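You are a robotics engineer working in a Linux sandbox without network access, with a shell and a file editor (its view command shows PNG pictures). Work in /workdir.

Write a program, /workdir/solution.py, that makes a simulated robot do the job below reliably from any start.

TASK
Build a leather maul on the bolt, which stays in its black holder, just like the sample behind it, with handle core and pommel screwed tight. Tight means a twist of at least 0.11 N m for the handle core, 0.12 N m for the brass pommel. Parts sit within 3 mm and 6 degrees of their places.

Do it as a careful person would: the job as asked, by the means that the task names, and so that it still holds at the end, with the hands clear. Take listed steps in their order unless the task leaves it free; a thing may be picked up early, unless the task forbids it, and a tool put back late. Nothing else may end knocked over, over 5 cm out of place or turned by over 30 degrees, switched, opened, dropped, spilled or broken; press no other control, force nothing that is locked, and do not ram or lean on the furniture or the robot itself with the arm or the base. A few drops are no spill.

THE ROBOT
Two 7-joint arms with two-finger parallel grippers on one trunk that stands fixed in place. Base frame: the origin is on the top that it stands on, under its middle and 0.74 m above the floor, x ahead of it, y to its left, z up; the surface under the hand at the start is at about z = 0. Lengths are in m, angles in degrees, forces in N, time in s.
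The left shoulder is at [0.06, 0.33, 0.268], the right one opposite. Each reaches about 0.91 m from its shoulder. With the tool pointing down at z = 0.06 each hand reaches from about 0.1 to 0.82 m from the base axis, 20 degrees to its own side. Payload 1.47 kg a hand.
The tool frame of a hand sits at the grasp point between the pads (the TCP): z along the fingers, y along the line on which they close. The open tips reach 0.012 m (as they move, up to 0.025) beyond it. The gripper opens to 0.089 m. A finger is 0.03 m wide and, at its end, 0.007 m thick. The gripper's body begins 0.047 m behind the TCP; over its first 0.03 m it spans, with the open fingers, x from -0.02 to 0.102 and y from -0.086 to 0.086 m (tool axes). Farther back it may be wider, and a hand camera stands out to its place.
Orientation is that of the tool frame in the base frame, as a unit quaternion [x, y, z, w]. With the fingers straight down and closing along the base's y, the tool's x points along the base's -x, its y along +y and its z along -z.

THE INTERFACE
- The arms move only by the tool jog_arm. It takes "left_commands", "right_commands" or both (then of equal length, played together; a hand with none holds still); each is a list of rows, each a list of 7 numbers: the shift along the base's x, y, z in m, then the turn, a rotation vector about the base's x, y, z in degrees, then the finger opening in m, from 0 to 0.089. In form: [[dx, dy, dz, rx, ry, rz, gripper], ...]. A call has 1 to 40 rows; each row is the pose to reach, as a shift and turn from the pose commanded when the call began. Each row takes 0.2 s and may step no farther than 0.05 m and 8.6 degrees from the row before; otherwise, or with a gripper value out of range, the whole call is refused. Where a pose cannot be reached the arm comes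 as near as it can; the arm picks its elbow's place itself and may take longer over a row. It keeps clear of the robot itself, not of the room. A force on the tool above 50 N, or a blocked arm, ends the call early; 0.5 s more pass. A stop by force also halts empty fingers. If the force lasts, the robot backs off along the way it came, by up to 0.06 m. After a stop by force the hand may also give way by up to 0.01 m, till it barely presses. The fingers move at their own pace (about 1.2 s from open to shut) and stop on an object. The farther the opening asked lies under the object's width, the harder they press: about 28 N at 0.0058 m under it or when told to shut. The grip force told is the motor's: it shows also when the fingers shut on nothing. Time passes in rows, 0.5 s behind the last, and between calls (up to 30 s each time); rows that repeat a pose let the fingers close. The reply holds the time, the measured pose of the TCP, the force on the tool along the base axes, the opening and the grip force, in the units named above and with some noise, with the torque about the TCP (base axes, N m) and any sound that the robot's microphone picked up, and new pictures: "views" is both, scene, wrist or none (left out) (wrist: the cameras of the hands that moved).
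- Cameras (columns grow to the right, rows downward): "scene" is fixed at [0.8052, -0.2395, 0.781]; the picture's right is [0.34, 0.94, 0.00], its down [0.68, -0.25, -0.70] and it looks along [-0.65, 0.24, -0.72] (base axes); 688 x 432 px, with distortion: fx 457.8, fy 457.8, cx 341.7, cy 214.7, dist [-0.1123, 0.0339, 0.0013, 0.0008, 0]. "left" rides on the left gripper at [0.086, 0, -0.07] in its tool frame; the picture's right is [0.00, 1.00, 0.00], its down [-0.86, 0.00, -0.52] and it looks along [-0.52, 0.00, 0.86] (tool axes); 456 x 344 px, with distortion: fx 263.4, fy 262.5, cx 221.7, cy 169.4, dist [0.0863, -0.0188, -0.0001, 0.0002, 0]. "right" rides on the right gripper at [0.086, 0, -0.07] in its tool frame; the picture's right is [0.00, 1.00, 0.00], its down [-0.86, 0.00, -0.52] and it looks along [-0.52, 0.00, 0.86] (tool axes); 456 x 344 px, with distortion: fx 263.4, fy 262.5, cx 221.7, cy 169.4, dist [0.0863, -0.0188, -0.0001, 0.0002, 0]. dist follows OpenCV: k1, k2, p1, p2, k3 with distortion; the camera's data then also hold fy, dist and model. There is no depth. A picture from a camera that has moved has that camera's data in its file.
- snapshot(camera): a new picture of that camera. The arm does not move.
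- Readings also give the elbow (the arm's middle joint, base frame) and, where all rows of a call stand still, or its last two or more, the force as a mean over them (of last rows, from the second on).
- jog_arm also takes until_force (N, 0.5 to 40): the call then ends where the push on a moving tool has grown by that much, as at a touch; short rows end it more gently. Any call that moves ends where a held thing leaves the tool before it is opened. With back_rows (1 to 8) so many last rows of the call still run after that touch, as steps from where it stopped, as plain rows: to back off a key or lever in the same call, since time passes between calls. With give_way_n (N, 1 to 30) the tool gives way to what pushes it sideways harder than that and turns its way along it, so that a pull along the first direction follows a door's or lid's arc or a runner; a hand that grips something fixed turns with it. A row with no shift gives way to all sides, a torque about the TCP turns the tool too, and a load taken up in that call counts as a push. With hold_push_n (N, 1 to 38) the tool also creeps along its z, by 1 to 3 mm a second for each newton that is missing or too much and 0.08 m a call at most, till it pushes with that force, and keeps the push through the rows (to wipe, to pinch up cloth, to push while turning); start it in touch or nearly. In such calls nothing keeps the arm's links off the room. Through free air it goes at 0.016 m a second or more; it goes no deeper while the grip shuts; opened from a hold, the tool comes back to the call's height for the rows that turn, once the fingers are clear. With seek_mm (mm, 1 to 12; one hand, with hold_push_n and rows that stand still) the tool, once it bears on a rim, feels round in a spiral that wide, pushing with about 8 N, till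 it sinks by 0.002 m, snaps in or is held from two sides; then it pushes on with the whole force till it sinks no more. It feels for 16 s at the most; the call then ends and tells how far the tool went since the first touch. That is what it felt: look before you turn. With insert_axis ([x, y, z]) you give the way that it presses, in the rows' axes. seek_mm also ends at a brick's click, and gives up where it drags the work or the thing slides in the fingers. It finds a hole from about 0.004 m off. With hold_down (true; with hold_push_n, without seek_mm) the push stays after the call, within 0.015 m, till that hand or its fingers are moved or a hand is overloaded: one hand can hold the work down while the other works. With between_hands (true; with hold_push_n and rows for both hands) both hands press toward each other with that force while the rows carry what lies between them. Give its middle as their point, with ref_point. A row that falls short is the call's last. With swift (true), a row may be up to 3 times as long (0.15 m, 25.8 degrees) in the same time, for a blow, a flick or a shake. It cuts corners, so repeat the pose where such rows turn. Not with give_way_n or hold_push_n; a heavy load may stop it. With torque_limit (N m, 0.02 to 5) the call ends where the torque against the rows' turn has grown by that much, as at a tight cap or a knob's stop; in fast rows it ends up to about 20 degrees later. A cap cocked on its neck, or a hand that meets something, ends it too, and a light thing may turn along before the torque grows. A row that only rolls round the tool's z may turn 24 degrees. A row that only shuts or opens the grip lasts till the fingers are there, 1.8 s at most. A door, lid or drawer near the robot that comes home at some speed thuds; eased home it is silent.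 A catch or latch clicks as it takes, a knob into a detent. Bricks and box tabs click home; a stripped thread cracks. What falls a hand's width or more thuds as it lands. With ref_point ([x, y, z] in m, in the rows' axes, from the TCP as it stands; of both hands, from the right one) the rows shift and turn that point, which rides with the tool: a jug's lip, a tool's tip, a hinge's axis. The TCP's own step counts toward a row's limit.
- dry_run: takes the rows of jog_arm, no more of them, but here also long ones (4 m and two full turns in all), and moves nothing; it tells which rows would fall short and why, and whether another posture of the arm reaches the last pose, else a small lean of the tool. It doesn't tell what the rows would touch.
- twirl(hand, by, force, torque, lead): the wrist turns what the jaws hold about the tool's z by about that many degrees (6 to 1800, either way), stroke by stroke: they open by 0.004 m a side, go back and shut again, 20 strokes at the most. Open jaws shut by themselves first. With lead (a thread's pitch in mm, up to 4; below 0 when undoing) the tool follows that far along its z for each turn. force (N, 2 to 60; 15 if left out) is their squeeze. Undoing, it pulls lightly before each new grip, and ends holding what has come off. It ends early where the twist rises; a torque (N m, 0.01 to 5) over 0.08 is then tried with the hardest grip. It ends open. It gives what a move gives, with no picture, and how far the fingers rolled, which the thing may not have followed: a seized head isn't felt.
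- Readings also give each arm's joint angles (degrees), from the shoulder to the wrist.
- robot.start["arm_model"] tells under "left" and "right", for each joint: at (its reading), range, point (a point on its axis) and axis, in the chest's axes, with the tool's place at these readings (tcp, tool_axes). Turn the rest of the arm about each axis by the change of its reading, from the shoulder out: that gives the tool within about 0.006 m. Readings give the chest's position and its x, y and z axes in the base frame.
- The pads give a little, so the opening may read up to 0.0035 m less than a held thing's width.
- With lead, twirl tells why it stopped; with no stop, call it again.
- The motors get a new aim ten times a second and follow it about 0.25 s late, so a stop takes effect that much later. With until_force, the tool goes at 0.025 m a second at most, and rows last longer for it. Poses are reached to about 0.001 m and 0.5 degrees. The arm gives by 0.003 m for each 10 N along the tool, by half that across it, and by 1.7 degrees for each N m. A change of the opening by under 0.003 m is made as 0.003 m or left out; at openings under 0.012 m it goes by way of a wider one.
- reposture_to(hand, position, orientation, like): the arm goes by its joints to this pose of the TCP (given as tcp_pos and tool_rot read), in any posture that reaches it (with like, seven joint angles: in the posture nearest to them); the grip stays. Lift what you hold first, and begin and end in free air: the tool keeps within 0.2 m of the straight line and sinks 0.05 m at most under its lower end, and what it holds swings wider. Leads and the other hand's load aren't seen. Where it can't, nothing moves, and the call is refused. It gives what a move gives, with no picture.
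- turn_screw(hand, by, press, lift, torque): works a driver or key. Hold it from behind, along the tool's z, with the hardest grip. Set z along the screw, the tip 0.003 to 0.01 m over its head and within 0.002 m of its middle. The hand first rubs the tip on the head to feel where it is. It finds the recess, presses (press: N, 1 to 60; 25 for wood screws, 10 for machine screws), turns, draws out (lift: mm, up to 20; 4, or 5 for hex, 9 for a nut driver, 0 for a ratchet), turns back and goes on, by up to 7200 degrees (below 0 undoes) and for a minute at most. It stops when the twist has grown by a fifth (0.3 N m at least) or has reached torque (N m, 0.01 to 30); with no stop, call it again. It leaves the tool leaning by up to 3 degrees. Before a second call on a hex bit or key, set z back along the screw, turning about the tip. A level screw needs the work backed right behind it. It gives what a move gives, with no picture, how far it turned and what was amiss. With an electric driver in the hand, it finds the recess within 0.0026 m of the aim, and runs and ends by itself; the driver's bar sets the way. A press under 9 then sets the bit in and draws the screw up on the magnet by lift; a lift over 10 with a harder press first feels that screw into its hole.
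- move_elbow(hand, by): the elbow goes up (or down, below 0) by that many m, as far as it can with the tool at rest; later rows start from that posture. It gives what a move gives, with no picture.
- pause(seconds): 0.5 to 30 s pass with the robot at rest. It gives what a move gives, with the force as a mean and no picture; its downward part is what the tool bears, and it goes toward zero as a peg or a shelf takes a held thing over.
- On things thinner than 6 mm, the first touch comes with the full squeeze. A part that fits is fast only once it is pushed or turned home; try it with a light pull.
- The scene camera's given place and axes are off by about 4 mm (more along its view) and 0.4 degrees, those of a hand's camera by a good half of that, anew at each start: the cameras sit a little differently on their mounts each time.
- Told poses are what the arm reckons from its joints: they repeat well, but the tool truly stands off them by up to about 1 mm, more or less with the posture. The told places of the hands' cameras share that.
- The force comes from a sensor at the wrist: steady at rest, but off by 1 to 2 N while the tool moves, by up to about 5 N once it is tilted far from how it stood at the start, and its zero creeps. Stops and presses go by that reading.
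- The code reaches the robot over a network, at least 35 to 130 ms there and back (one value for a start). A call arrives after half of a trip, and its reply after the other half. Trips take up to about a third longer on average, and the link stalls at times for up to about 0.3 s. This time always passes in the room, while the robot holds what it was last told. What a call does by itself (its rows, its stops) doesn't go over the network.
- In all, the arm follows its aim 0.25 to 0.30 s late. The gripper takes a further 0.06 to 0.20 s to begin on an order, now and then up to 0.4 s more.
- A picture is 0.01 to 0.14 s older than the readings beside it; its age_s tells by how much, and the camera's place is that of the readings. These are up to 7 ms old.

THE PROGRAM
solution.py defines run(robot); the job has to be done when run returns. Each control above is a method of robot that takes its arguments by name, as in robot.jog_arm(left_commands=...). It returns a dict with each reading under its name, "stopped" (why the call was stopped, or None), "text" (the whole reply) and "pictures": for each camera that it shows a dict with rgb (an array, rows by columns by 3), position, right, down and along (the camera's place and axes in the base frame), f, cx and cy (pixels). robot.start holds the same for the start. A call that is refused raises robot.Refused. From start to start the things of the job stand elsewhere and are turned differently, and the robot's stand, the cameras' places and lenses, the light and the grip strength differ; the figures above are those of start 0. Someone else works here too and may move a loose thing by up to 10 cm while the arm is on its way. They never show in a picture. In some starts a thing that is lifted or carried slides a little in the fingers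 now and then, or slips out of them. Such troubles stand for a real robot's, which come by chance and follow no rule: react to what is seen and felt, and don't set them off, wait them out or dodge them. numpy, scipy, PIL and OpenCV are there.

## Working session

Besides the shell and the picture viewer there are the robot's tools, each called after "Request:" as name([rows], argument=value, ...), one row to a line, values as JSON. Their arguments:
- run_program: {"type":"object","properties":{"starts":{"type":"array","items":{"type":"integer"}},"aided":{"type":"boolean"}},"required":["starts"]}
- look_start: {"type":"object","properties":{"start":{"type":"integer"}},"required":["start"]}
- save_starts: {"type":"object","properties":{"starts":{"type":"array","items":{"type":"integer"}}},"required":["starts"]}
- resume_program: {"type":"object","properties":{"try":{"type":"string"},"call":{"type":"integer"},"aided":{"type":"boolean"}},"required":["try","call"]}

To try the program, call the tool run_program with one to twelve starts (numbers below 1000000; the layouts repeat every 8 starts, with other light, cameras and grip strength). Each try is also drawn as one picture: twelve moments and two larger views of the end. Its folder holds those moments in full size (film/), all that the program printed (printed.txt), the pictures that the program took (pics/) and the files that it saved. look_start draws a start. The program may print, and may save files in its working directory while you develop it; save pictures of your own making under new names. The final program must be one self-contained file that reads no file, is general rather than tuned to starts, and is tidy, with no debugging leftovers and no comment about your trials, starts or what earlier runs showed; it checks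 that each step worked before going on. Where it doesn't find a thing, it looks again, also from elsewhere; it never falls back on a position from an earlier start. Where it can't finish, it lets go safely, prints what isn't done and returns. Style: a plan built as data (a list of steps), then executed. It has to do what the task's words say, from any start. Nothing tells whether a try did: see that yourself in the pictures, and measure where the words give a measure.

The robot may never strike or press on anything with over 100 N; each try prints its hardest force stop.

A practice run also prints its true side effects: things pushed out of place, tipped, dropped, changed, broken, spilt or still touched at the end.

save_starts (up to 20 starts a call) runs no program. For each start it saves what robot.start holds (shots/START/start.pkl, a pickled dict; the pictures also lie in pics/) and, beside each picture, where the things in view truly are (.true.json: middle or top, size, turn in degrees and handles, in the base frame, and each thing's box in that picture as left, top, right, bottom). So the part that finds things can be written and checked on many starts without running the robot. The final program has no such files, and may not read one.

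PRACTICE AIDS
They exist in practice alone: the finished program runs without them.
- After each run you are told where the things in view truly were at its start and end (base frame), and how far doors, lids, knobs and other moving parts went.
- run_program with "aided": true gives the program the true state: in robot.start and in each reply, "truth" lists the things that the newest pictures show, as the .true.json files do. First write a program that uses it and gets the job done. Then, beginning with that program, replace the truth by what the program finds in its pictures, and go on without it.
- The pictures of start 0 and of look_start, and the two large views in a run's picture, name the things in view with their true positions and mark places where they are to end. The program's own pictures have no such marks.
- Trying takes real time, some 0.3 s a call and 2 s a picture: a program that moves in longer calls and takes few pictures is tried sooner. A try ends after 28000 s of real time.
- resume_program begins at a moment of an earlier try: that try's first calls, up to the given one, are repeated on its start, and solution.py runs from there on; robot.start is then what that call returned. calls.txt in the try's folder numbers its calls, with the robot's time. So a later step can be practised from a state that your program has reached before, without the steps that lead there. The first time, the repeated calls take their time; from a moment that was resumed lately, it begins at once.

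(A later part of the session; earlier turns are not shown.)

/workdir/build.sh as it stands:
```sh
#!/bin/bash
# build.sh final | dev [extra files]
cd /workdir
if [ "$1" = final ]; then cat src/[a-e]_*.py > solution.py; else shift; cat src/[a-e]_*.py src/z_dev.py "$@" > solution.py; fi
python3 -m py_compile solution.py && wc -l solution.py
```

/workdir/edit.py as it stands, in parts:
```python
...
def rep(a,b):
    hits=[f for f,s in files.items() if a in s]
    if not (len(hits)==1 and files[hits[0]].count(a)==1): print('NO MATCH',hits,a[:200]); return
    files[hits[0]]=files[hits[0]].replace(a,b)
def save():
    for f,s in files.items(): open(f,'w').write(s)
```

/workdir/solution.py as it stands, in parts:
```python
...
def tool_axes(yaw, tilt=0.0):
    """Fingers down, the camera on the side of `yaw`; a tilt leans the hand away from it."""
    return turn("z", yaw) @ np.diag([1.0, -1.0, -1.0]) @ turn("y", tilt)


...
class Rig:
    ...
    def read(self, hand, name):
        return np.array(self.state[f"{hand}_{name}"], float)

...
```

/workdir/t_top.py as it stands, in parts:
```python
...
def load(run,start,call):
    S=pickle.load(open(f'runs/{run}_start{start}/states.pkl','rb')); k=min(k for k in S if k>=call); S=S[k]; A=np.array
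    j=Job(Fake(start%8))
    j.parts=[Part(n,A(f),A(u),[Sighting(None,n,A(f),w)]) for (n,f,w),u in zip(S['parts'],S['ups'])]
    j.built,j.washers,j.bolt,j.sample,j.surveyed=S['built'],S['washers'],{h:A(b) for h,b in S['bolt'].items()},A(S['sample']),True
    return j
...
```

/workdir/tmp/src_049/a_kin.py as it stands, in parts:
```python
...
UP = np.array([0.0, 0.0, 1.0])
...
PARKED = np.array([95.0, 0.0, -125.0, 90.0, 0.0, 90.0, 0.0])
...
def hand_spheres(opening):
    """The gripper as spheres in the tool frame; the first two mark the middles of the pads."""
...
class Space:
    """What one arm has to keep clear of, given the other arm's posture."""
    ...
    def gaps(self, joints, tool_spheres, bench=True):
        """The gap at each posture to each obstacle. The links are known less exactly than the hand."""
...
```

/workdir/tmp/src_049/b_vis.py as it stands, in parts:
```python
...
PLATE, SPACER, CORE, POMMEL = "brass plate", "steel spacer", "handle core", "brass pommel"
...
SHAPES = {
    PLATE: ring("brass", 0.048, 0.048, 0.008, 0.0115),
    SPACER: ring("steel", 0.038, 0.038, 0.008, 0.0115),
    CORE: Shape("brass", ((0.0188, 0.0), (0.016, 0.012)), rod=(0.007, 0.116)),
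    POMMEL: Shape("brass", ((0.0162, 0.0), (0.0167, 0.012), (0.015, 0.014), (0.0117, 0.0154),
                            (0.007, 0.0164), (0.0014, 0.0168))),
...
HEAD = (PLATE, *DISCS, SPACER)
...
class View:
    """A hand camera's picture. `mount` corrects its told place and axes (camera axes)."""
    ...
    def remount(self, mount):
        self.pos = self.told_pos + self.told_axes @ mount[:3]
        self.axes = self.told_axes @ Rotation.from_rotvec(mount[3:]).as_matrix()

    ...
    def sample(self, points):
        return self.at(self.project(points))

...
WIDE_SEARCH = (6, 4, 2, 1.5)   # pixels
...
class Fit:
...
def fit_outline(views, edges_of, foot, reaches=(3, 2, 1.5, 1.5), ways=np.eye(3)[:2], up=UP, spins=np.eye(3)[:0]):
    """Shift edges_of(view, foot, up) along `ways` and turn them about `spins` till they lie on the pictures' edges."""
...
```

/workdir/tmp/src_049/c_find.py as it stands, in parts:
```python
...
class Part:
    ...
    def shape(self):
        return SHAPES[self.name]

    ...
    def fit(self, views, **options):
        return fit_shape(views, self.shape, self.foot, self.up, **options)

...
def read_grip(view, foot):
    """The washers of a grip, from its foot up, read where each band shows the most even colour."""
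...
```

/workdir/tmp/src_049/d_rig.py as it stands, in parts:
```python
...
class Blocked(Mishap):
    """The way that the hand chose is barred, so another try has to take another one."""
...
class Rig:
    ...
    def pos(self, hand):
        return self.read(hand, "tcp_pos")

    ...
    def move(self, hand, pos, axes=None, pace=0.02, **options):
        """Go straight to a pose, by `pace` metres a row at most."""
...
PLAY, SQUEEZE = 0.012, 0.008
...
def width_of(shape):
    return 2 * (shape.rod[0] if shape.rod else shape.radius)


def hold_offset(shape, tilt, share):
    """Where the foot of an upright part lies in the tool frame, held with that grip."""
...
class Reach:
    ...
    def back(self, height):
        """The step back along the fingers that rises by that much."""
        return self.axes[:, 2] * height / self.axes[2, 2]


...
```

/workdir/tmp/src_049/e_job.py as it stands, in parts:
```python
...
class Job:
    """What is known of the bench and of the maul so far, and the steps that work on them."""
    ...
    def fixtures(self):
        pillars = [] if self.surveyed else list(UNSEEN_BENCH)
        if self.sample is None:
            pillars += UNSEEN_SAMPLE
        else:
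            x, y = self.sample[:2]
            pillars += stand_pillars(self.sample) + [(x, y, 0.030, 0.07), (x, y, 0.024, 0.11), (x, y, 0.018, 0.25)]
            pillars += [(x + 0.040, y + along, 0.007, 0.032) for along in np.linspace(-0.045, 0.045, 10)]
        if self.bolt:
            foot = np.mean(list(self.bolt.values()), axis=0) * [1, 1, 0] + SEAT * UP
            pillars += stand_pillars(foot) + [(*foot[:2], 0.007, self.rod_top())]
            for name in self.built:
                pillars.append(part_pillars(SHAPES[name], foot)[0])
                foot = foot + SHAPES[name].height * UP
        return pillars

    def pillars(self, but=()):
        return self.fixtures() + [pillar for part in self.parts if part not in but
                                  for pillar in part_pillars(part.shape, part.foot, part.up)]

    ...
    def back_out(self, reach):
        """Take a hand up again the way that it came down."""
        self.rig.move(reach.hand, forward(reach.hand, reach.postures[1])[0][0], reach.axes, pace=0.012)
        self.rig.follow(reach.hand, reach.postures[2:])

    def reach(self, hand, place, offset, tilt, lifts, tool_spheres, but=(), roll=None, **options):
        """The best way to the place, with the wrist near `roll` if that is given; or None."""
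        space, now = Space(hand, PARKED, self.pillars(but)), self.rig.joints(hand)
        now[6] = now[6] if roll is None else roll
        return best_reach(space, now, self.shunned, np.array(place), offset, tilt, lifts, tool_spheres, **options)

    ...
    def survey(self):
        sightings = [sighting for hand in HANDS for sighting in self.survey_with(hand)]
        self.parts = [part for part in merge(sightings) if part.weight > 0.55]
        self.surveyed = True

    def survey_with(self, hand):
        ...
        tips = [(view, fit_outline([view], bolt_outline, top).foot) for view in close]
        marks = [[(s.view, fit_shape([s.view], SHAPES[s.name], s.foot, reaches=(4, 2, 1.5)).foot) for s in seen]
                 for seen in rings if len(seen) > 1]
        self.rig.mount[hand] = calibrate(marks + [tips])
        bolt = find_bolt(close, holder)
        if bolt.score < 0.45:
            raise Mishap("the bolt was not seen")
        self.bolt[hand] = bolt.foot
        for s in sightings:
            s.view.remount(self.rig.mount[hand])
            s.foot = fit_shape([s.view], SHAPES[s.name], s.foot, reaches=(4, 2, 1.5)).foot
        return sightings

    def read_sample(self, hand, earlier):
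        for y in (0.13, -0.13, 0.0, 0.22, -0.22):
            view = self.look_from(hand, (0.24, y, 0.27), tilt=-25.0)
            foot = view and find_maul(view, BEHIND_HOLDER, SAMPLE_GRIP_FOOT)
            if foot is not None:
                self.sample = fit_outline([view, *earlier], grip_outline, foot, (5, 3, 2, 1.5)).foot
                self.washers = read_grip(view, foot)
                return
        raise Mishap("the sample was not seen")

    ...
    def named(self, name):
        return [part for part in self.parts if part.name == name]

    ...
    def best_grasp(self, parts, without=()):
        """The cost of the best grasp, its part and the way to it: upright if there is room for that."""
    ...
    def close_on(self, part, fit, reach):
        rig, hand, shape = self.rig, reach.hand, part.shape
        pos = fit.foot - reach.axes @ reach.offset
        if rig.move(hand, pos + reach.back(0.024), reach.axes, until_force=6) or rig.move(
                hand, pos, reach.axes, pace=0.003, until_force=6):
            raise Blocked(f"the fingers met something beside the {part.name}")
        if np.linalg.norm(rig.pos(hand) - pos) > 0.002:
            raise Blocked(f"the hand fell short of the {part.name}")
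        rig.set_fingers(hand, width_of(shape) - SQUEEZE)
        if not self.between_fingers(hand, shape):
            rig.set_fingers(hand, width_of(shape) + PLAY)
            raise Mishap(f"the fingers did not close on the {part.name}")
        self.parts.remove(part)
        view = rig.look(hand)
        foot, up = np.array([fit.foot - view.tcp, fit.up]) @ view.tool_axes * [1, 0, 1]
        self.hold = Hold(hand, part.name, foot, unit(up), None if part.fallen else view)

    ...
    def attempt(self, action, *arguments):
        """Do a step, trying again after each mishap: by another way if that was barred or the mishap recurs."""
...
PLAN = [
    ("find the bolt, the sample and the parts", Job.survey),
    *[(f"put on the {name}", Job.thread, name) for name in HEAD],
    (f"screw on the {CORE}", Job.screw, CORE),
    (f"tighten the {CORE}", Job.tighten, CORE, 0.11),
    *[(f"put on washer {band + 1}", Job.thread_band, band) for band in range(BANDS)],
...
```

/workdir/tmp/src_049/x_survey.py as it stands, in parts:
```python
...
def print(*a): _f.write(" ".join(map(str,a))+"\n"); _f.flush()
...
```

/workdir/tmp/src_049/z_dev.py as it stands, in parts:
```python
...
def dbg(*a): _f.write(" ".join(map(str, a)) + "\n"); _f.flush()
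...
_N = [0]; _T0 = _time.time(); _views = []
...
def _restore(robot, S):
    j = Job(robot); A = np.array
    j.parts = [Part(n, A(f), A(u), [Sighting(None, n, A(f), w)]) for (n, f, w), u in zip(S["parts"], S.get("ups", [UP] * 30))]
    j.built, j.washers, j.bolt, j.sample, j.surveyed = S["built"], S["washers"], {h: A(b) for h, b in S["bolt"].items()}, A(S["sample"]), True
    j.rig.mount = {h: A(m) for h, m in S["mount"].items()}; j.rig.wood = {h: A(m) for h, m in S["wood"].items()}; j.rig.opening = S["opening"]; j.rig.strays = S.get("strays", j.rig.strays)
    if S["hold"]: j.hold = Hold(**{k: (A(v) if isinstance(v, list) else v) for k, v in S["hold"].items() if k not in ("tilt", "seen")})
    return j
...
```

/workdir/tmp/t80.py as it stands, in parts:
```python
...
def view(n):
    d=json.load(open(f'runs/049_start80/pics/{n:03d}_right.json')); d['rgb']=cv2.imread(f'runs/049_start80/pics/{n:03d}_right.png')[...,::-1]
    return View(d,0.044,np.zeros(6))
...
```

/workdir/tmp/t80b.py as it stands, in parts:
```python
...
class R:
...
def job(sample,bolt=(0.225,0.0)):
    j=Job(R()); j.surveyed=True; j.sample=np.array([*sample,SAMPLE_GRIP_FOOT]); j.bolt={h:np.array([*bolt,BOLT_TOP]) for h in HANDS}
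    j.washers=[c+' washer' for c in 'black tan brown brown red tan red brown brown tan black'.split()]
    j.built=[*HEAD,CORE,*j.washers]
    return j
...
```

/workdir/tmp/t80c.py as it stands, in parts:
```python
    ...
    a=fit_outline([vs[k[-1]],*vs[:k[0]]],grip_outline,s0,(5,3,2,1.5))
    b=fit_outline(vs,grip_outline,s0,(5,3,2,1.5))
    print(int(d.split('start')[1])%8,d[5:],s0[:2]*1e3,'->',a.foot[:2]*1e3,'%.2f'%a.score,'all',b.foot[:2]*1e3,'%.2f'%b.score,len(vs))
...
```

```bash
cd /workdir && cat edit.py && grep -n "def calibrate" -A26 src/*.py && cat > tmp/e1.py <<'EOF'
from edit import *
rep('''        if self.sample is None:
            self.read_sample(hand, views)
        holder''','''        of_sample = self.read_sample(hand, views) if self.sample is None else []
        holder''')
rep('''        for s in sightings:
            s.view.remount(self.rig.mount[hand])
            s.foot =''','''        for view in of_sample + views + close:
            view.remount(self.rig.mount[hand])
        if of_sample:
            self.sample = fit_outline(of_sample, grip_outline, self.sample, WIDE_SEARCH).foot
        for s in sightings:
            s.foot =''')
rep('''    def read_sample(self, hand, earlier):
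''','''    def read_sample(self, hand, earlier):
        """Find the sample and the order of its washers; tells the pictures that place it."""
''')
rep('''                self.washers = read_grip(view, foot)
                return
''','''                self.washers = read_grip(view, foot)
                return [view, *earlier]
''')
rep('''        if np.linalg.norm(rig.pos(hand) - pos) > 0.002:
            raise Blocked(f"the hand fell short''','''        *aside, along = (rig.pos(hand) - pos) @ reach.axes   # near its own body the robot holds the hand back
        if np.hypot(*aside) > 0.002 or abs(along) > shape.height / 4:
            raise Blocked(f"the hand fell short''')
save()
EOF
PYTHONPATH=. python3 tmp/e1.py; grep -n "WIDE_SEARCH" src/*.py; grep -n "def remount" -A10 src/b_vis.py
```

```text
import glob
files={f:open(f).read() for f in sorted(glob.glob('src/[a-e]_*.py'))}
def rep(a,b):
    hits=[f for f,s in files.items() if a in s]
    if not (len(hits)==1 and files[hits[0]].count(a)==1): print('NO MATCH',hits,a[:200]); return
    files[hits[0]]=files[hits[0]].replace(a,b)
def save():
    for f,s in files.items(): open(f,'w').write(s)
src/c_find.py:237:def calibrate(marks):
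src/c_find.py-238-    """The camera's mount that brings marks, each a list of (view, place seen), to agree."""
src/c_find.py-239-    seen = [(i, view, view.project(place)) for i, mark in enumerate(marks) for view, place in mark]
src/c_find.py-240-    first = np.array([np.mean([place for _, place in mark], axis=0) for mark in marks])
src/c_find.py-241-    views = {id(view): view for _, view, _ in seen}.values()
src/c_find.py-242-    spread = np.repeat([0.002, np.radians(0.25)], 3)
src/c_find.py-243-    play = np.where(first[:, 2:] > 0.05, 0.003, [0.01, 0.01, 0.0003])
src/c_find.py-244-
src/c_find.py-245-    def misfit(x):
src/c_find.py-246-        for view in views:
src/c_find.py-247-            view.remount(x[:6] * spread)
src/c_find.py-248-        places = first + x[6:].reshape(-1, 3) * play
src/c_find.py-249-        pixels = np.concatenate([view.project(places[i]) - pixel for i, view, pixel in seen]) / 0.5
src/c_find.py-250-        return np.concatenate([x, pixels / (1 + (pixels / 2) ** 2) ** 0.25])
src/c_find.py-251-
src/c_find.py-252-    best = least_squares(misfit, np.zeros(6 + first.size), max_nfev=12).x
src/c_find.py-253-    misfit(best)
src/c_find.py-254-    return best[:6] * spread
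src/c_find.py-255-
src/c_find.py-256-
src/c_find.py-257-def front_of(view, feet, radius, heights):
src/c_find.py-258-    """Points on the side of upright cylinders that faces the camera: (..., height, 3, 3)."""
src/c_find.py-259-    toward = unit((view.pos - feet) * [1, 1, 0])[..., None, None, :]
src/c_find.py-260-    aside = np.cross(UP, toward)
src/c_find.py-261-    angle = np.radians([-30.0, 0.0, 30.0])[:, None]
src/c_find.py-262-    return (feet[..., None, None, :] + np.asarray(heights)[:, None, None] * UP
src/c_find.py-263-            + radius * (np.cos(angle) * toward + np.sin(angle) * aside))
src/b_vis.py:170:WIDE_SEARCH = (6, 4, 2, 1.5)   # pixels
src/c_find.py:161:        free = self.fit(views, reaches=WIDE_SEARCH, ways=np.eye(3), spins=np.eye(3))
src/e_job.py:168:            self.sample = fit_outline(of_sample, grip_outline, self.sample, WIDE_SEARCH).foot
src/e_job.py:320:        fit = part.fit([view], reaches=WIDE_SEARCH)
src/e_job.py:325:            if flipped.fit([view], reaches=WIDE_SEARCH).score > max(fit.score + 0.1, 0.4):
121:    def remount(self, mount):
122-        self.pos = self.told_pos + self.told_axes @ mount[:3]
123-        self.axes = self.told_axes @ Rotation.from_rotvec(mount[3:]).as_matrix()
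124-
125-    def mask_fingers(self, opening):
126-        tip, pad = tip_reach(opening), opening / 2
127-        for side in (-1, 1):
128-            corners = np.array([(x, side * y, z) for x in (-0.017, 0.017) for y, z in (
129-                (pad - 0.002, tip + 0.002), (pad + 0.010, tip + 0.002),
130-                (pad - 0.002, -0.045), (pad + 0.030, -0.045))])
131-            self.free[self.covered_by(self.tcp + corners @ self.tool_axes.T)] = 0
```

```bash
cd /workdir && ./build.sh final && sed -i 's/b=fit_outline(vs,grip_outline,s0,(5,3,2,1.5))/b=fit_outline([vs[k[-1]],*vs[:k[0]]],grip_outline,s0,WIDE_SEARCH)/' tmp/t80c.py && python3 tmp/t80c.py | head -22 | cut -c1-100; nproc; cat > tmp/t80d.py <<'EOF'
import sys; sys.path.insert(0,'/workdir/tmp'); sys.path.insert(0,'/workdir')
import os; os.environ['OMP_NUM_THREADS']='1'; os.environ['OPENBLAS_NUM_THREADS']='1'
from t80b import *
from multiprocessing import Pool
def case(a):
    lay,seed=a; rng=np.random.default_rng(seed)
    pom={0:(0.0427,0.2240),2:(0.0383,0.2262),3:(0.0770,0.2514)}[lay]
    pom=np.array(pom)+rng.normal(0,0.0007,2); sample=np.array([0.006,0.130])+rng.normal(0,1,2)*[0.0015,0.0005]
    j=job(sample); p=Part(POMMEL,np.array([*pom,0.])); j.parts=[p]; out=[]
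    for k in range(4):
        c,_,r=j.best_grasp([p])
        if r is None: out.append('none'); break
        g=Space(r.hand,PARKED,j.pillars([p])).gaps(r.postures[0],hand_spheres(0.0454),bench=False)[0]
        out.append('%s t%d x%.0f y%d q%d c%.0f s%.0f'%(r.hand[0],r.tilt,r.offset[0]*1e3,r.yaw,r.postures[0][1],r.clearance*1e3,g[0]*1e3)); j.shunned.append(r)
    return lay,out
with Pool(3) as P:
    for lay,out in P.map(case,[(l,s) for l in (0,2,3) for s in range(4)]): print(lay,' | '.join(out))
EOF
time python3 tmp/t80d.py
```

```text
1859 solution.py
0 036_start40 [  7.4 130.3] -> [  6.6 130.6] 0.76 all [  6.7 130.6] 0.75 7
0 036_start48 [  7.5 130.8] -> [  6.7 130.8] 0.89 all [  6.7 130.8] 0.89 7
0 039_start0 [  7.9 127.7] -> [  5. 130.] 0.88 all [  5. 130.] 0.88 7
0 042_start8 [  6.  127.3] -> [  7.7 130.1] 0.80 all [  7.7 130.1] 0.80 7
1 036_start41 [  4.9 132.2] -> [  5.1 129.7] 0.85 all [  5.2 129.7] 0.85 7
1 036_start49 [  4.9 130.4] -> [  5.5 129.9] 0.72 all [  5.5 129.9] 0.72 7
1 039_start1 [  2.  129.2] -> [  3.9 129.4] 0.82 all [  4.  129.4] 0.82 7
2 036_start42 [  9.2 134.5] -> [  5.1 130.3] 0.77 all [  5.1 130.3] 0.77 7
2 036_start50 [  8.3 132.9] -> [  6.7 130.7] 0.64 all [  6.5 130.7] 0.65 7
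2 042_start2 [  4.4 130.4] -> [  6.2 129.9] 0.67 all [  6.1 129.9] 0.66 7
3 036_start43 [  2.9 130.3] -> [  4.3 129.9] 0.78 all [  4.2 129.9] 0.78 7
3 036_start51 [  4.4 128.9] -> [  6.6 130.2] 0.64 all [  6.6 130.2] 0.64 7
3 042_start3 [ 10.2 131. ] -> [  6.1 129.9] 0.86 all [  6.1 129.9] 0.86 7
4 036_start44 [  4.8 132.2] -> [  8.  129.8] 0.57 all [  8.  129.8] 0.57 7
4 039_start4 [  4.  131.4] -> [  5.4 130.1] 0.85 all [  5.4 130.1] 0.85 7
5 036_start45 [ 53.3 129.3] -> [ 54.9 129.9] 0.75 all [ 54.9 129.9] 0.75 7
5 042_start5 [ 52.3 129.8] -> [ 54.2 129.8] 0.86 all [ 54.2 129.8] 0.86 7
6 036_start46 [  6.8 131.1] -> [  7.7 130.1] 0.73 all [  7.6 130.1] 0.73 7
6 042_start6 [  6.1 129.5] -> [  4.  129.7] 0.86 all [  4.  129.7] 0.86 7
7 036_start47 [ 55.5 130.8] -> [ 55.6 130.4] 0.80 all [ 55.5 130.4] 0.80 7
7 039_start7 [ 57.4 130.3] -> [ 55.7 129.9] 0.72 all [ 55.7 129.9] 0.71 7
7 042_start7 [ 57.9 130.3] -> [ 55.8 129.8] 0.73 all [ 55.9 129.8] 0.74 7
2
0 r t-10 x1 y-55 q32 c7 s11 | r t-10 x1 y-70 q-64 c9 s13 | r t-20 x13 y-55 q30 c3 s11 | l t-40 x18 y-30 q-20 c2 s3
0 r t-10 x1 y-55 q32 c9 s11 | r t-10 x1 y-70 q-64 c11 s12 | r t-20 x13 y-55 q30 c4 s10 | l t-40 x18 y-30 q-20 c2 s2
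0 r t-10 x1 y-55 q32 c9 s12 | r t-10 x1 y-70 q-64 c10 s13 | r t-20 x13 y-55 q29 c4 s11 | l t-40 x18 y-30 q-20 c2 s3
0 r t-10 x1 y-75 q-61 c8 s14 | r t-10 x1 y-55 q32 c6 s13 | r t-20 x13 y-55 q29 c2 s13 | none
2 r t-10 x1 y-70 q-64 c10 s12 | r t-10 x1 y-55 q33 c4 s8 | r t-20 x13 y-55 q30 c4 s8 | none
2 r t-10 x1 y-70 q-65 c10 s11 | r t-20 x13 y-55 q30 c5 s7 | r t-10 x1 y-55 q33 c5 s8 | l t-40 x13 y-30 q-20 c1 s3
2 r t-10 x1 y-70 q-64 c11 s12 | r t-10 x1 y-55 q32 c6 s9 | r t-20 x13 y-55 q30 c5 s8 | l t-40 x15 y-30 q-20 c2 s2
2 r t-10 x1 y-70 q-64 c9 s13 | r t-10 x1 y-55 q32 c6 s10 | r t-20 x13 y-55 q30 c3 s10 | none
3 l t-40 x13 y-85 q-9 c3 s12 | r t-30 x10 y-85 q29 c3 s13 | r t-20 x5 y-85 q33 c3 s3 | r t-40 x13 y-85 q35 c3 s5
3 l t-40 x13 y-85 q-10 c4 s12 | r t-30 x10 y-85 q29 c4 s13 | r t-40 x13 y-85 q35 c4 s6 | r t-20 x5 y-85 q33 c2 s2
3 l t-40 x13 y-85 q-9 c5 s12 | r t-30 x10 y-85 q29 c4 s14 | r t-40 x13 y-85 q35 c5 s5 | r t-20 x5 y-85 q33 c3 s3
3 l t-40 x13 y-85 q-9 c5 s14 | r t-20 x5 y-85 q32 c5 s5 | r t-30 x10 y-85 q29 c5 s15 | r t-40 x13 y-80 q35 c5 s12
real	5m46.733s
user	8m48.226s
sys	2m12.221s
```

```bash
cd /workdir && cat > tmp/t80e.py <<'EOF'
import sys,glob; sys.path.insert(0,'/workdir/tmp'); sys.path.insert(0,'/workdir')
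from t80b import *
fs=sorted(glob.glob('runs/049_start80/pics/*.json'),key=lambda f:int(f.split('/')[-1].split('_')[0]))
fs=[f for f in fs if not f.split('/')[-1].startswith('000') and 'scene' not in f]
j=Job(R()); it=iter(fs)
def look_from(hand,place,yaw=0.0,tilt=0.0):
    f=next(it); assert hand in f,(f,hand)
    d=json.load(open(f)); d['rgb']=cv2.imread(f[:-5]+'.png')[...,::-1]
    v=View(d,0.0888,j.rig.mount[hand],j.rig.wood[hand]); j.rig.wood[hand]=v.wood
    print(f,(v.tcp-place)*1e3, None if j.sample is None else j.sample*1e3); return v
j.look_from=look_from
j.survey()
print('sample',j.sample*1e3,{h:b*1e3 for h,b in j.bolt.items()},[p.foot*1e3 for p in j.named(POMMEL)])
S=dict(parts=[(POMMEL,j.named(POMMEL)[0].foot.tolist(),2.0)],built=[*HEAD,CORE,*j.washers],washers=j.washers,bolt={h:b.tolist() for h,b in j.bolt.items()},sample=j.sample.tolist(),
  mount={h:m.tolist() for h,m in j.rig.mount.items()},wood={h:m.tolist() for h,m in j.rig.wood.items()},opening={'left':0.044,'right':0.0454},hold=None)
d=json.load(open('runs/049_start80/pics/568_right.json')); d['rgb']=cv2.imread('runs/049_start80/pics/568_right.png')[...,::-1]
foot=j.named(POMMEL)[0].fit([View(d,0.044,j.rig.mount['right'],j.rig.wood['right'])],reaches=WIDE_SEARCH).foot; print('close',foot*1e3)
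open('tmp/state.py','w').write(f'_S={S!r}\n_FOOT={foot.tolist()!r}\n')
EOF
python3 tmp/t80e.py && cat > tmp/x80.py <<'EOF'
def _experiment(robot):
    j = _restore(robot, _S); _N[0] = 519
    rig, part = j.rig, j.parts[0]
    part.foot = np.array(_FOOT)
    offset = np.array(hold_offset(part.shape, -10, 0.75))
    sp = hand_spheres(width_of(part.shape) + PLAY)
    reach = j.reach("right", part.foot, offset, -10, (0.04, 0.135), sp, (part,), yaws=[-55.0])
    j.course = reach
    rig.move("right", rig.pos("right") + reach.back(0.035), reach.axes)
    try:
        j.close_on(part, Fit(part.foot, UP, 1.0, 1.0), reach)
        dbg("hold", j.hold.foot * 1000, j.hold.up)
    finally:
        j.back_out(reach)
    for _, *step in PLAN[-3:]:
        j.attempt(*step)
    print("done")
EOF
./build.sh dev tmp/state.py tmp/x80.py
```

```text
runs/049_start80/pics/008_right.json [ 0.7  0.3 -0. ] None
runs/049_start80/pics/011_right.json [-0.2 -0.1 -0.2] None
runs/049_start80/pics/015_right.json [ 1.3 -0.8  0.1] None
runs/049_start80/pics/017_right.json [0.5 0.6 0.3] None
runs/049_start80/pics/021_right.json [-0.9  0.6  0.1] [  5.6 133.4 122.5]
runs/049_start80/pics/023_right.json [-0.1  0.8 -0.2] [  5.6 133.4 122.5]
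runs/049_start80/pics/025_right.json [-0.2  0.  -0.3] [  5.6 133.4 122.5]
runs/049_start80/pics/037_left.json [-0.4  1.8  0.7] [  6.  130.6 122.5]
runs/049_start80/pics/043_left.json [0.2 1.1 0.3] [  6.  130.6 122.5]
runs/049_start80/pics/046_left.json [-0.7  2.   0.3] [  6.  130.6 122.5]
runs/049_start80/pics/050_left.json [ 0.1  1.5 -0. ] [  6.  130.6 122.5]
runs/049_start80/pics/052_left.json [0.1 1.2 0.7] [  6.  130.6 122.5]
runs/049_start80/pics/055_left.json [0.1 1.2 0.1] [  6.  130.6 122.5]
sample [  6.  130.6 122.5] {'right': array([225.2,   0.3, 118.2]), 'left': array([224.8,   1. , 118.6])} [array([ 42. , 224.1,   0. ])]
close [ 42.2 222.7   0. ]
1975 solution.py
```

```bash
cd /workdir && python3 - <<'EOF'
s=open('tmp/x80.py').read()
s=s.replace('''    part.foot = np.array(_FOOT)
    offset = np.array(hold_offset(part.shape, -10, 0.75))
''','''    offset = np.array(hold_offset(part.shape, -10, 0.75))
    ax = tool_axes(-55.0, -10.0); f = rig.pos("right") + ax @ offset
    part.foot = f - ax[:, 2] * f[2] / ax[2, 2]; dbg("foot", part.foot * 1000)
''')
open('tmp/x80.py','w').write(s)
import sys; sys.path.insert(0,'.')
from solution import *
for sh in (0.25,0.75):
    o=np.array(hold_offset(SHAPES[POMMEL],-10,sh)); print(sh,o*1e3,(np.array([.0393,.2254,.0314])+tool_axes(-55.,-10.)@o)*1e3)
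EOF
./build.sh dev tmp/state.py tmp/x80.py; grep -n "class Fit" -B1 -A7 src/b_vis.py
```

```text
0.25 [ 8.9  0.  27.6] [ 41.6 222.2   2.7]
0.75 [-6.2  0.  30.2] [ 32.8 234.7   2.7]
1976 solution.py
259-@dataclass
260:class Fit:
261-    foot: np.ndarray
262-    up: np.ndarray
263-    score: float
264-    seen: float
265-
266-
267-def fit_outline(views, edges_of, foot, reaches=(3, 2, 1.5, 1.5), ways=np.eye(3)[:2], up=UP, spins=np.eye(3)[:0]):
```

```bash
cd /workdir && sed -i 's/-10, 0.75/-10, 0.25/' tmp/x80.py && ./build.sh dev tmp/state.py tmp/x80.py
```

```text
1976 solution.py
```

Request:
resume_program(try="049_start80", call=519)

```text
start 80: the program ran to its end; ended at 1138 s after 61 calls; force stops 0; side effects: none; picture: runs/051_start80/film.png
truly, at the start (base frame, m): wide brass plate middle [0.24, -0.314, 0.004], turned 92.0 degrees; largest rawhide disc middle [0.234, -0.114, 0.007], turned 112.0 degrees; large rawhide disc middle [0.138, -0.096, 0.007], turned 60.0 degrees; middling rawhide disc middle [0.106, -0.215, 0.007], turned 57.0 degrees; small rawhide disc middle [0.336, -0.086, 0.007], turned 126.0 degrees; smallest rawhide disc middle [0.208, -0.199, 0.007], turned 72.0 degrees; steel spacer middle [0.351, -0.321, 0.004], turned 129.0 degrees; leather washer middle [0.101, 0.114, 0.005], turned 100.0 degrees; leather washer middle [0.356, 0.021, 0.005], turned 120.0 degrees; leather washer middle [0.119, 0.179, 0.005], turned 95.0 degrees; leather washer middle [0.333, 0.329, 0.005], turned 92.0 degrees; leather washer middle [0.242, 0.103, 0.005], turned 126.0 degrees; leather washer middle [0.15, 0.245, 0.005], turned 68.0 degrees; leather washer middle [0.373, 0.211, 0.005], turned 88.0 degrees; leather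 washer middle [0.33, 0.275, 0.005], turned 105.0 degrees; leather washer middle [0.253, 0.242, 0.005], turned 110.0 degrees
truly, at the end (base frame, m): wide brass plate middle [0.225, 0.001, 0.026], turned 94.0 degrees; largest rawhide disc middle [0.225, 0.0, 0.037], turned 114.0 degrees; large rawhide disc middle [0.225, 0.0, 0.051], turned 72.0 degrees; middling rawhide disc middle [0.225, 0.0, 0.065], turned 74.0 degrees; small rawhide disc middle [0.225, 0.0, 0.079], turned 118.0 degrees; smallest rawhide disc middle [0.226, 0.0, 0.093], turned 79.0 degrees; steel spacer middle [0.225, 0.0, 0.104], turned 126.0 degrees; leather washer middle [0.225, 0.0, 0.22], turned 75.0 degrees; leather washer middle [0.225, 0.0, 0.134], turned 89.0 degrees; leather washer middle [0.225, 0.0, 0.191], turned 69.0 degrees; leather washer middle [0.225, 0.0, 0.153], turned 15.0 degrees; leather washer middle [0.225, 0.0, 0.163], turned 106.0 degrees; leather washer middle [0.225, 0.0, 0.21], turned 41.0 degrees; leather washer middle [0.225, 0.0, 0.182], turned 87.0 degrees; leather washer middle [0.225, 0.0, 0.144], turned 48.0 degrees; leather washer middle [0.225, 0.0, 0.201], turned 93.0 degrees
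done
```

```bash
cd /workdir && ./build.sh final && grep -v "repos\| snap" runs/051_start80/dbg.txt | cut -c1-210 | head -80
```

```text
1859 solution.py
foot [ 41.3 222.6   0. ]
520 929.0 jog_a r [ 43.8 220.1  66.2] [ 55  29  36 117 -19  33 158] F [-0.6  0.1  0.6] T [ -60 -100  -10] g 43.6/0 {n: 2, d: [3.5, -5.1, 35.0, -0.1, -0.0, -0.0, 45.4]} 
521 930.2 jog_a r [ 41.7 221.9  52.3] [ 57  30  34 117 -21  31 159] F [-0.6 -0.2  0.5] T [-20 -90 -20] g 43.6/0 {until_force: 6, n: 1, d: [-1.4, 2.0, -13.7, 0.0, 0.0, 0.0, 45.4]} 
522 932.6 jog_a r [ 39.7 225.2  32.6] [ 59  33  32 116 -23  29 160] F [-0.5  0.1  0.6] T [-40 -80 -10] g 43.6/0 {until_force: 6, n: 9, d: [-2.4, 3.5, -24.0, 0.0, 0.0, 0.0, 45.4]} 
     > right hand out of reach, approached as far as the arm can: row 9 (row 9: the arm would meet the robot's body; short by 0.004 m and 0.0 degrees) | right joints allow a turn about the tool's z of: [0.0, 0.
523 934.8 jog_a r [ 39.9 225.3  32.7] [ 59  33  32 116 -23  29 160] F [-0.5  0.   0.8] T [-40 -90 -20] g 33.7/23 {n: 2, d: [0.0, 0.0, 0.0, 0.0, 0.0, 0.0, 25.4]} 
hold [ 8.5  0.  31.6] [-0.2 -0.  -1. ]
525 936.3 jog_a r [ 43.4 220.   68.4] [ 56  28  36 117 -18  33 157] F [-0.3  0.1 -0.5] T [-40 -50 -10] g 33.7/22 {n: 4, d: [3.4, -5.2, 36.1, 0.1, 0.1, 0.1, 25.4]} 
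===== screw brass pommel after call 526 real 19
  spot [160. 180.   0.] tilt -10.0 standing -10 clear 20
530 942.8 jog_a r [157.3 181.7  47.1] [ 52  26  25 120  -2  34 106] F [-0.5  0.  -0.4] T [-20 -80 -10] g 33.7/22 {until_force: 5, n: 2, d: [-6.1, 3.5, -24.7, -0.0, 0.0, -0.0, 25.4]} 
531 945.9 jog_a r [157.4 182.2  32.7] [ 52  28  24 120  -3  32 107] F [-0.6 -0.5  0.9] T [ -10 -100  -10] g 33.7/22 {until_force: 3, n: 11, d: [0.0, 0.0, -16.0, 0.0, 0.0, 0.0, 25.4]} stopped in row 11 (right ha
     > right joints allow a turn about the tool's z of: [110.0, -320.0] | stopped in row 11 (right hand): the force on the tool changed by as much as was asked; the commanded pose now lies on the row's line, as
532 947.3 jog_a r [157.8 181.3  32.9] [ 52  28  24 120  -3  32 106] F [-0.6  0.   0.4] T [ -20 -100  -10] g 45.2/0 {n: 2, d: [0.0, 0.0, 0.0, 0.0, 0.0, 0.0, 45.4]} 
533 948.7 jog_a r [163.6 178.4  72.7] [ 50  22  26 120   0  38 105] F [-0.4 -0.1  0.5] T [-10 -60 -10] g 45.2/0 {n: 4, d: [6.1, -3.5, 39.6, -0.0, -0.0, 0.0, 45.4]} 
  grasp brass pommel [160. 180.] right tilt 0 clear 20 [ 79  27   0 117   0  36 104]
540 955.7 jog_a r [160.1 180.2  50.1] [ 76  24   2 117  -2  39 105] F [-0.5  0.   0.5] T [-10 -70   0] g 45.2/0 {until_force: 6, n: 1, d: [0.2, 0.3, -16.0, -0.0, 0.0, 0.0, 45.4]} 
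541 957.9 jog_a r [160.2 180.1  25.9] [ 77  27   2 117  -2  36 105] F [-0.5 -0.2  0.6] T [ 10 -70  10] g 45.2/0 {until_force: 6, n: 8, d: [0.0, 0.0, -24.0, 0.0, -0.0, -0.0, 45.4]} 
542 959.8 jog_a r [160.3 180.2  25.9] [ 77  27   2 117  -2  36 105] F [-0.5 -0.1  0.6] T [ 10 -70   0] g 33.1/22 {n: 2, d: [0.0, 0.0, 0.0, 0.0, 0.0, 0.0, 25.4]} 
544 961.3 jog_a r [160.1 180.   66.1] [ 76  22   3 116  -2  42 105] F [-0.4 -0.4 -0.1] T [ 30 -50 -10] g 33.1/23 {n: 4, d: [-0.2, -0.3, 40.0, 0.0, 0.0, -0.0, 25.4]} 
  slide 0
550 971.0 jog_a r [224.7  -0.3 271.3] [  62  -21    1  131    0   70 -112] F [-0.5  0.  -0.2] T [-10 -60   0] g 33.1/23 {n: 2, d: [0.0, -0.0, -33.0, -0.0, 0.0, -0.0, 25.4]} 
551 974.1 jog_a r [224.9   0.2 256.6] [  62  -20    1  133    0   68 -112] F [-0.4 -0.5  0.4] T [-30 -10 -10] g 33.1/22 {until_force: 4, n: 11, d: [0.0, 0.0, -15.0, 0.0, 0.0, 0.0, 25.4]} stopped in row 11 (righ
     > right joints allow a turn about the tool's z of: [330.0, -70.0] | stopped in row 11 (right hand): the force on the tool changed by as much as was asked; the commanded pose now lies on the row's line, as 
  above -0.1
552 977.5 jog_a r [225.    0.7 255.7] [ 29 -24  30 132  13  69  77] F [ 0.1 -0.5  3.3] T [   0 -100  -10] g 32.8/22 {hold_push_n: 5, torque_limit: 0.1, n: 10, d: [0.0, 0.0, 0.0, 0.0, 0.0, -200.0, 25.4]} 
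     > right joints allow a turn about the tool's z of: [130.0, -270.0]
553 1019.2 twirl r [224.5   0.9 254.4] [ 36 -23  24 133  10  68  20] F [-0.4 -0.2  0.7] T [ 10 -60   0] g 50.4/0 {by: 480, torque: 0.08, force: 40, lead: np.float64(1.5)} 
     > fingers rolled: 480.0 | strokes: 5
554 1051.3 twirl r [224.4   0.1 252.5] [ 12 -30  44 133  22  71 130] F [-0.5 -0.3  0.4] T [ 30 -70 -10] g 50.4/0 {by: 480, torque: 0.08, force: 40, lead: np.float64(1.5)} 
     > fingers rolled: 480.0 | strokes: 4
555 1088.9 twirl r [224.4  -0.4 252.2] [ 40 -22  20 134   9  67 -11] F [-0.4 -0.3  0.7] T [ 20 -50   0] g 50.4/0 {by: 480, torque: 0.08, force: 40, lead: np.float64(1.5)} the twist at the wrist rose to the torq
     > fingers rolled: 257.0 | strokes: 4 | stopped: the twist at the wrist rose to the torque asked for
556 1102.4 twirl r [224.6  -0.4 252.1] [ 38 -23  22 134  10  67  -2] F [-0.3 -0.4  0.7] T [ 50 -50   0] g 50.4/0 {by: 480, torque: 0.08, force: 40, lead: np.float64(1.5)} the twist at the wrist rose to the torq
     > fingers rolled: 1.0 | strokes: 2 | stopped: the twist at the wrist rose to the torque asked for
557 1103.6 jog_a r [224.6  -0.4 252.1] [ 38 -23  22 134  10  67  -2] F [-0.2 -0.4  0.8] T [ 40 -30   0] g 45.5/0 {n: 2, d: [0.0, 0.0, 0.0, 0.0, 0.0, 0.0, 45.4]} 
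558 1104.8 jog_a r [224.4  -0.6 302.7] [ 38 -24  21 127   9  75  -2] F [-0.3 -0.3  0.8] T [ 30 -50   0] g 45.5/0 {n: 3, d: [0.0, 0.0, 50.2, 0.0, 0.0, 0.0, 45.4]} 
===== tighten brass pommel 0.12 after call 558 real 798
559 1107.2 jog_a r [224.1  -0.5 302.2] [ 38 -24  21 127   9  76  -2] F [-0.4 -0.4  0.8] T [ 40 -60 -10] g 63.5/0 {n: 2, d: [0.0, 0.0, 0.0, 0.0, 0.0, 0.0, 63.4]} 
562 1112.6 jog_a r [224.9   0.6 251.2] [ 60 -20   3 133   1  67  -2] F [-0.2 -0.3  0.7] T [ 30 -30   0] g 63.5/0 {until_force: 6, n: 12, d: [0.0, -0.0, -45.0, 0.0, -0.0, -0.0, 63.4]} 
563 1114.3 jog_a r [225.    0.6 251.4] [ 60 -20   3 133   1  67  -2] F [-0.1 -0.2  0.8] T [ 20 -10  10] g 63.5/0 {n: 5, d: [0.0, 0.0, 0.0, 0.0, 0.0, -0.0, 63.4]} 
  twist 10
564 1116.1 jog_a r [225.    0.6 251.4] [ 60 -20   3 133   1  67  -2] F [-0.1 -0.3  0.9] T [ 20 -30  10] g 33.7/23 {n: 2, d: [0.0, 0.0, 0.0, 0.0, 0.0, 0.0, 0.0]} 
565 1116.9 jog_a r [224.9   0.6 251.4] [ 60 -20   3 133   1  67  -2] F [ 0.  -0.3  1. ] T [ 20 -10   0] g 33.7/22 {n: 1, d: [0.0, 0.0, 0.0, 0.0, 0.0, 0.0, 0.0]} 
566 1118.5 jog_a r [224.9   0.6 251.4] [ 60 -20   4 133   1  67  -1] F [-0.3 -0.4  1. ] T [ 30 -40   0] g 33.7/23 {n: 5, d: [0.0, -0.0, 0.0, 0.0, 0.0, -2.0, 0.0]} 
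  twist 0
567 1120.1 jog_a r [225.    0.6 251.4] [ 59 -20   4 133   1  67   1] F [-0.3 -0.4  0.8] T [ 10 -70  20] g 33.7/23 {n: 5, d: [0.0, -0.0, 0.0, 0.0, 0.0, -2.0, 0.0]} 
  twist 20
568 1121.8 jog_a r [225.    0.6 251.4] [ 59 -20   4 133   2  67   3] F [ 0.  -0.3  0.8] T [ 20 -20  90] g 33.7/23 {n: 5, d: [0.0, -0.0, 0.0, 0.0, 0.0, -2.0, 0.0]} 
  twist 90
569 1123.5 jog_a r [225.    0.6 251.4] [ 58 -20   4 133   2  67   5] F [-0.1 -0.3  0.8] T [ 20 -30  30] g 33.1/23 {n: 5, d: [0.0, -0.0, 0.0, 0.0, 0.0, -2.0, 0.0]} 
  twist 30
570 1125.1 jog_a r [225.    0.5 251.4] [ 58 -20   5 133   2  67   7] F [-0.2 -0.2  0.9] T [ 20 -30  20] g 33.1/23 {n: 5, d: [0.0, -0.0, 0.0, 0.0, 0.0, -2.0, 0.0]} 
  twist 20
571 1126.8 jog_a r [225.    0.6 251.4] [ 58 -20   5 133   2  67   8] F [-0.1 -0.2  0.8] T [ 20 -40 140] g 32.8/23 {n: 5, d: [0.0, -0.0, 0.0, 0.0, 0.0, -2.0, 0.0]} 
  twist 140
572 1128.4 jog_a r [225.    0.6 251.4] [ 57 -20   5 133   2  67  10] F [-0.1 -0.3  0.8] T [ 10 -40 230] g 32.8/22 {n: 5, d: [0.0, -0.0, 0.0, 0.0, 0.0, -2.0, 0.0]} 
  twist 230
573 1129.2 jog_a r [225.    0.6 251.4] [ 57 -20   5 133   2  67  10] F [-0.2 -0.2  0.9] T [  0 -50 200] g 32.8/23 {n: 1, d: [0.0, 0.0, 0.0, 0.0, 0.0, 0.0, 0.0]} 
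574 1130.8 jog_a r [225.    0.6 251.4] [ 57 -20   5 133   2  67  11] F [-0.2 -0.2  0.7] T [ 10 -20  10] g 63.5/0 {n: 2, d: [0.0, 0.0, 0.0, 0.0, 0.0, 0.0, 63.4]} 
575 1132.4 jog_a r [225.    0.6 251.4] [ 57 -20   5 133   2  67  11] F [-0.3 -0.1  0.7] T [  0 -40   0] g 63.5/0 {n: 5, d: [0.0, 0.0, 0.0, 0.0, 0.0, -0.0, 63.4]} 
  twist 0
576 1133.8 jog_a r [225.4   0.1 296.9] [ 62 -21   2 127   1  74  -2] F [-0.5 -0.3  0.6] T [ 30 -70  10] g 63.5/0 {n: 4, d: [-0.0, 0.0, 45.0, -0.0, 0.0, 14.0, 63.4]} 
===== inspect after call 577 real 927
## done
end real 932
```

View /workdir/runs/051_start80/film.png

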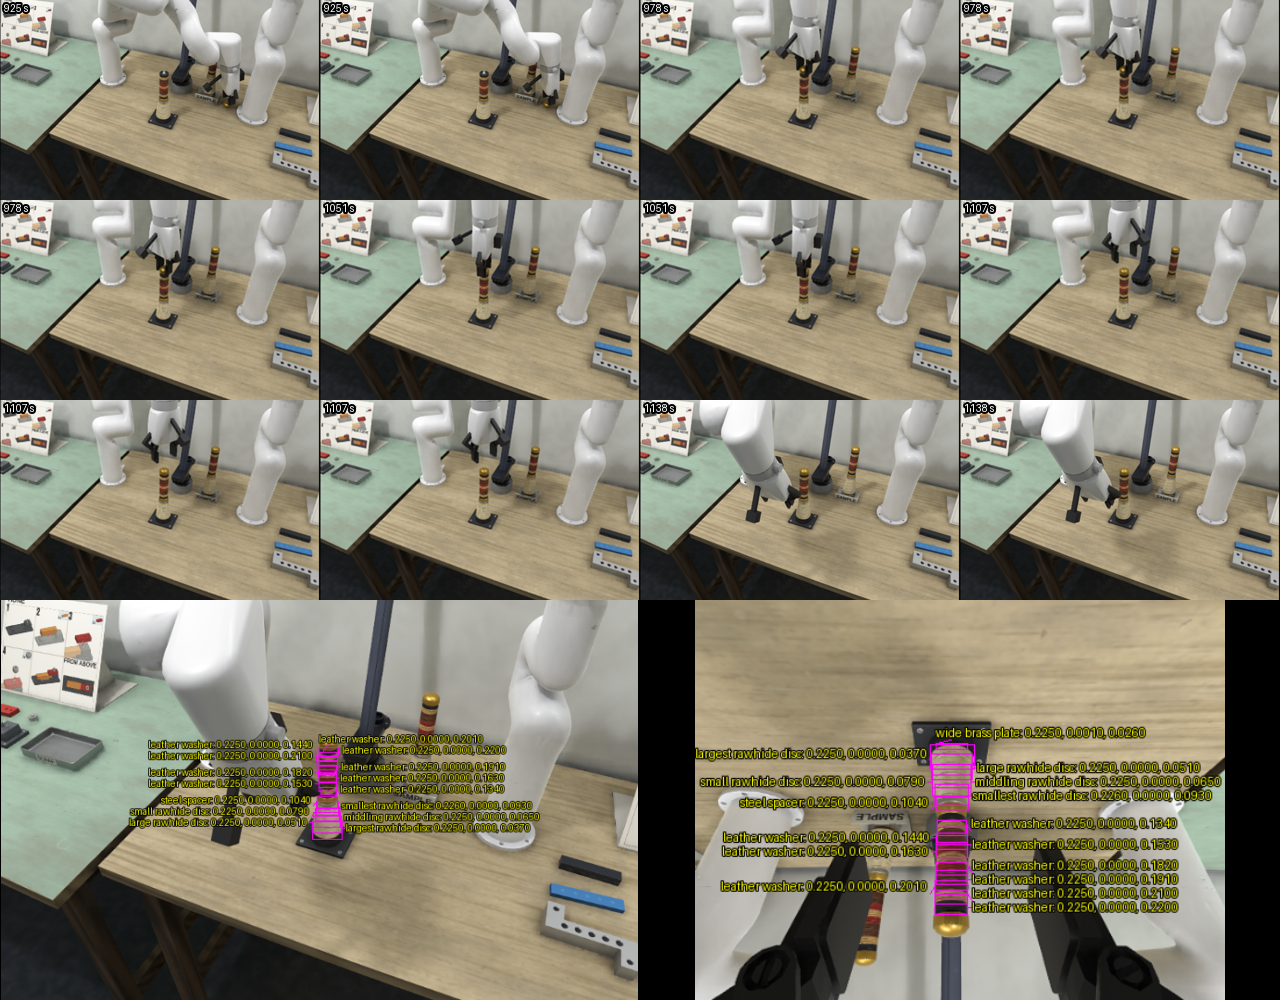

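```bash
cd /workdir && diff tmp/solution_049.py solution.py; awk 'length>120' solution.py | wc -l; cp solution.py tmp/solution_052.py; mkdir -p tmp/src_052 && cp src/* tmp/src_052/
```

```text
1368,1369c1368
<         if self.sample is None:
<             self.read_sample(hand, views)
---
>         of_sample = self.read_sample(hand, views) if self.sample is None else []
1388a1388,1391
>         for view in of_sample + views + close:
>             view.remount(self.rig.mount[hand])
>         if of_sample:
>             self.sample = fit_outline(of_sample, grip_outline, self.sample, WIDE_SEARCH).foot
1390d1392
<             s.view.remount(self.rig.mount[hand])
1394a1397
>         """Find the sample and the order of its washers; tells the pictures that place it."""
1401c1404
<                 return
---
>                 return [view, *earlier]
1561c1564,1565
<         if np.linalg.norm(rig.pos(hand) - pos) > 0.002:
---
>         *aside, along = (rig.pos(hand) - pos) @ reach.axes   # near its own body the robot holds the hand back
>         if np.hypot(*aside) > 0.002 or abs(along) > shape.height / 4:
0
```

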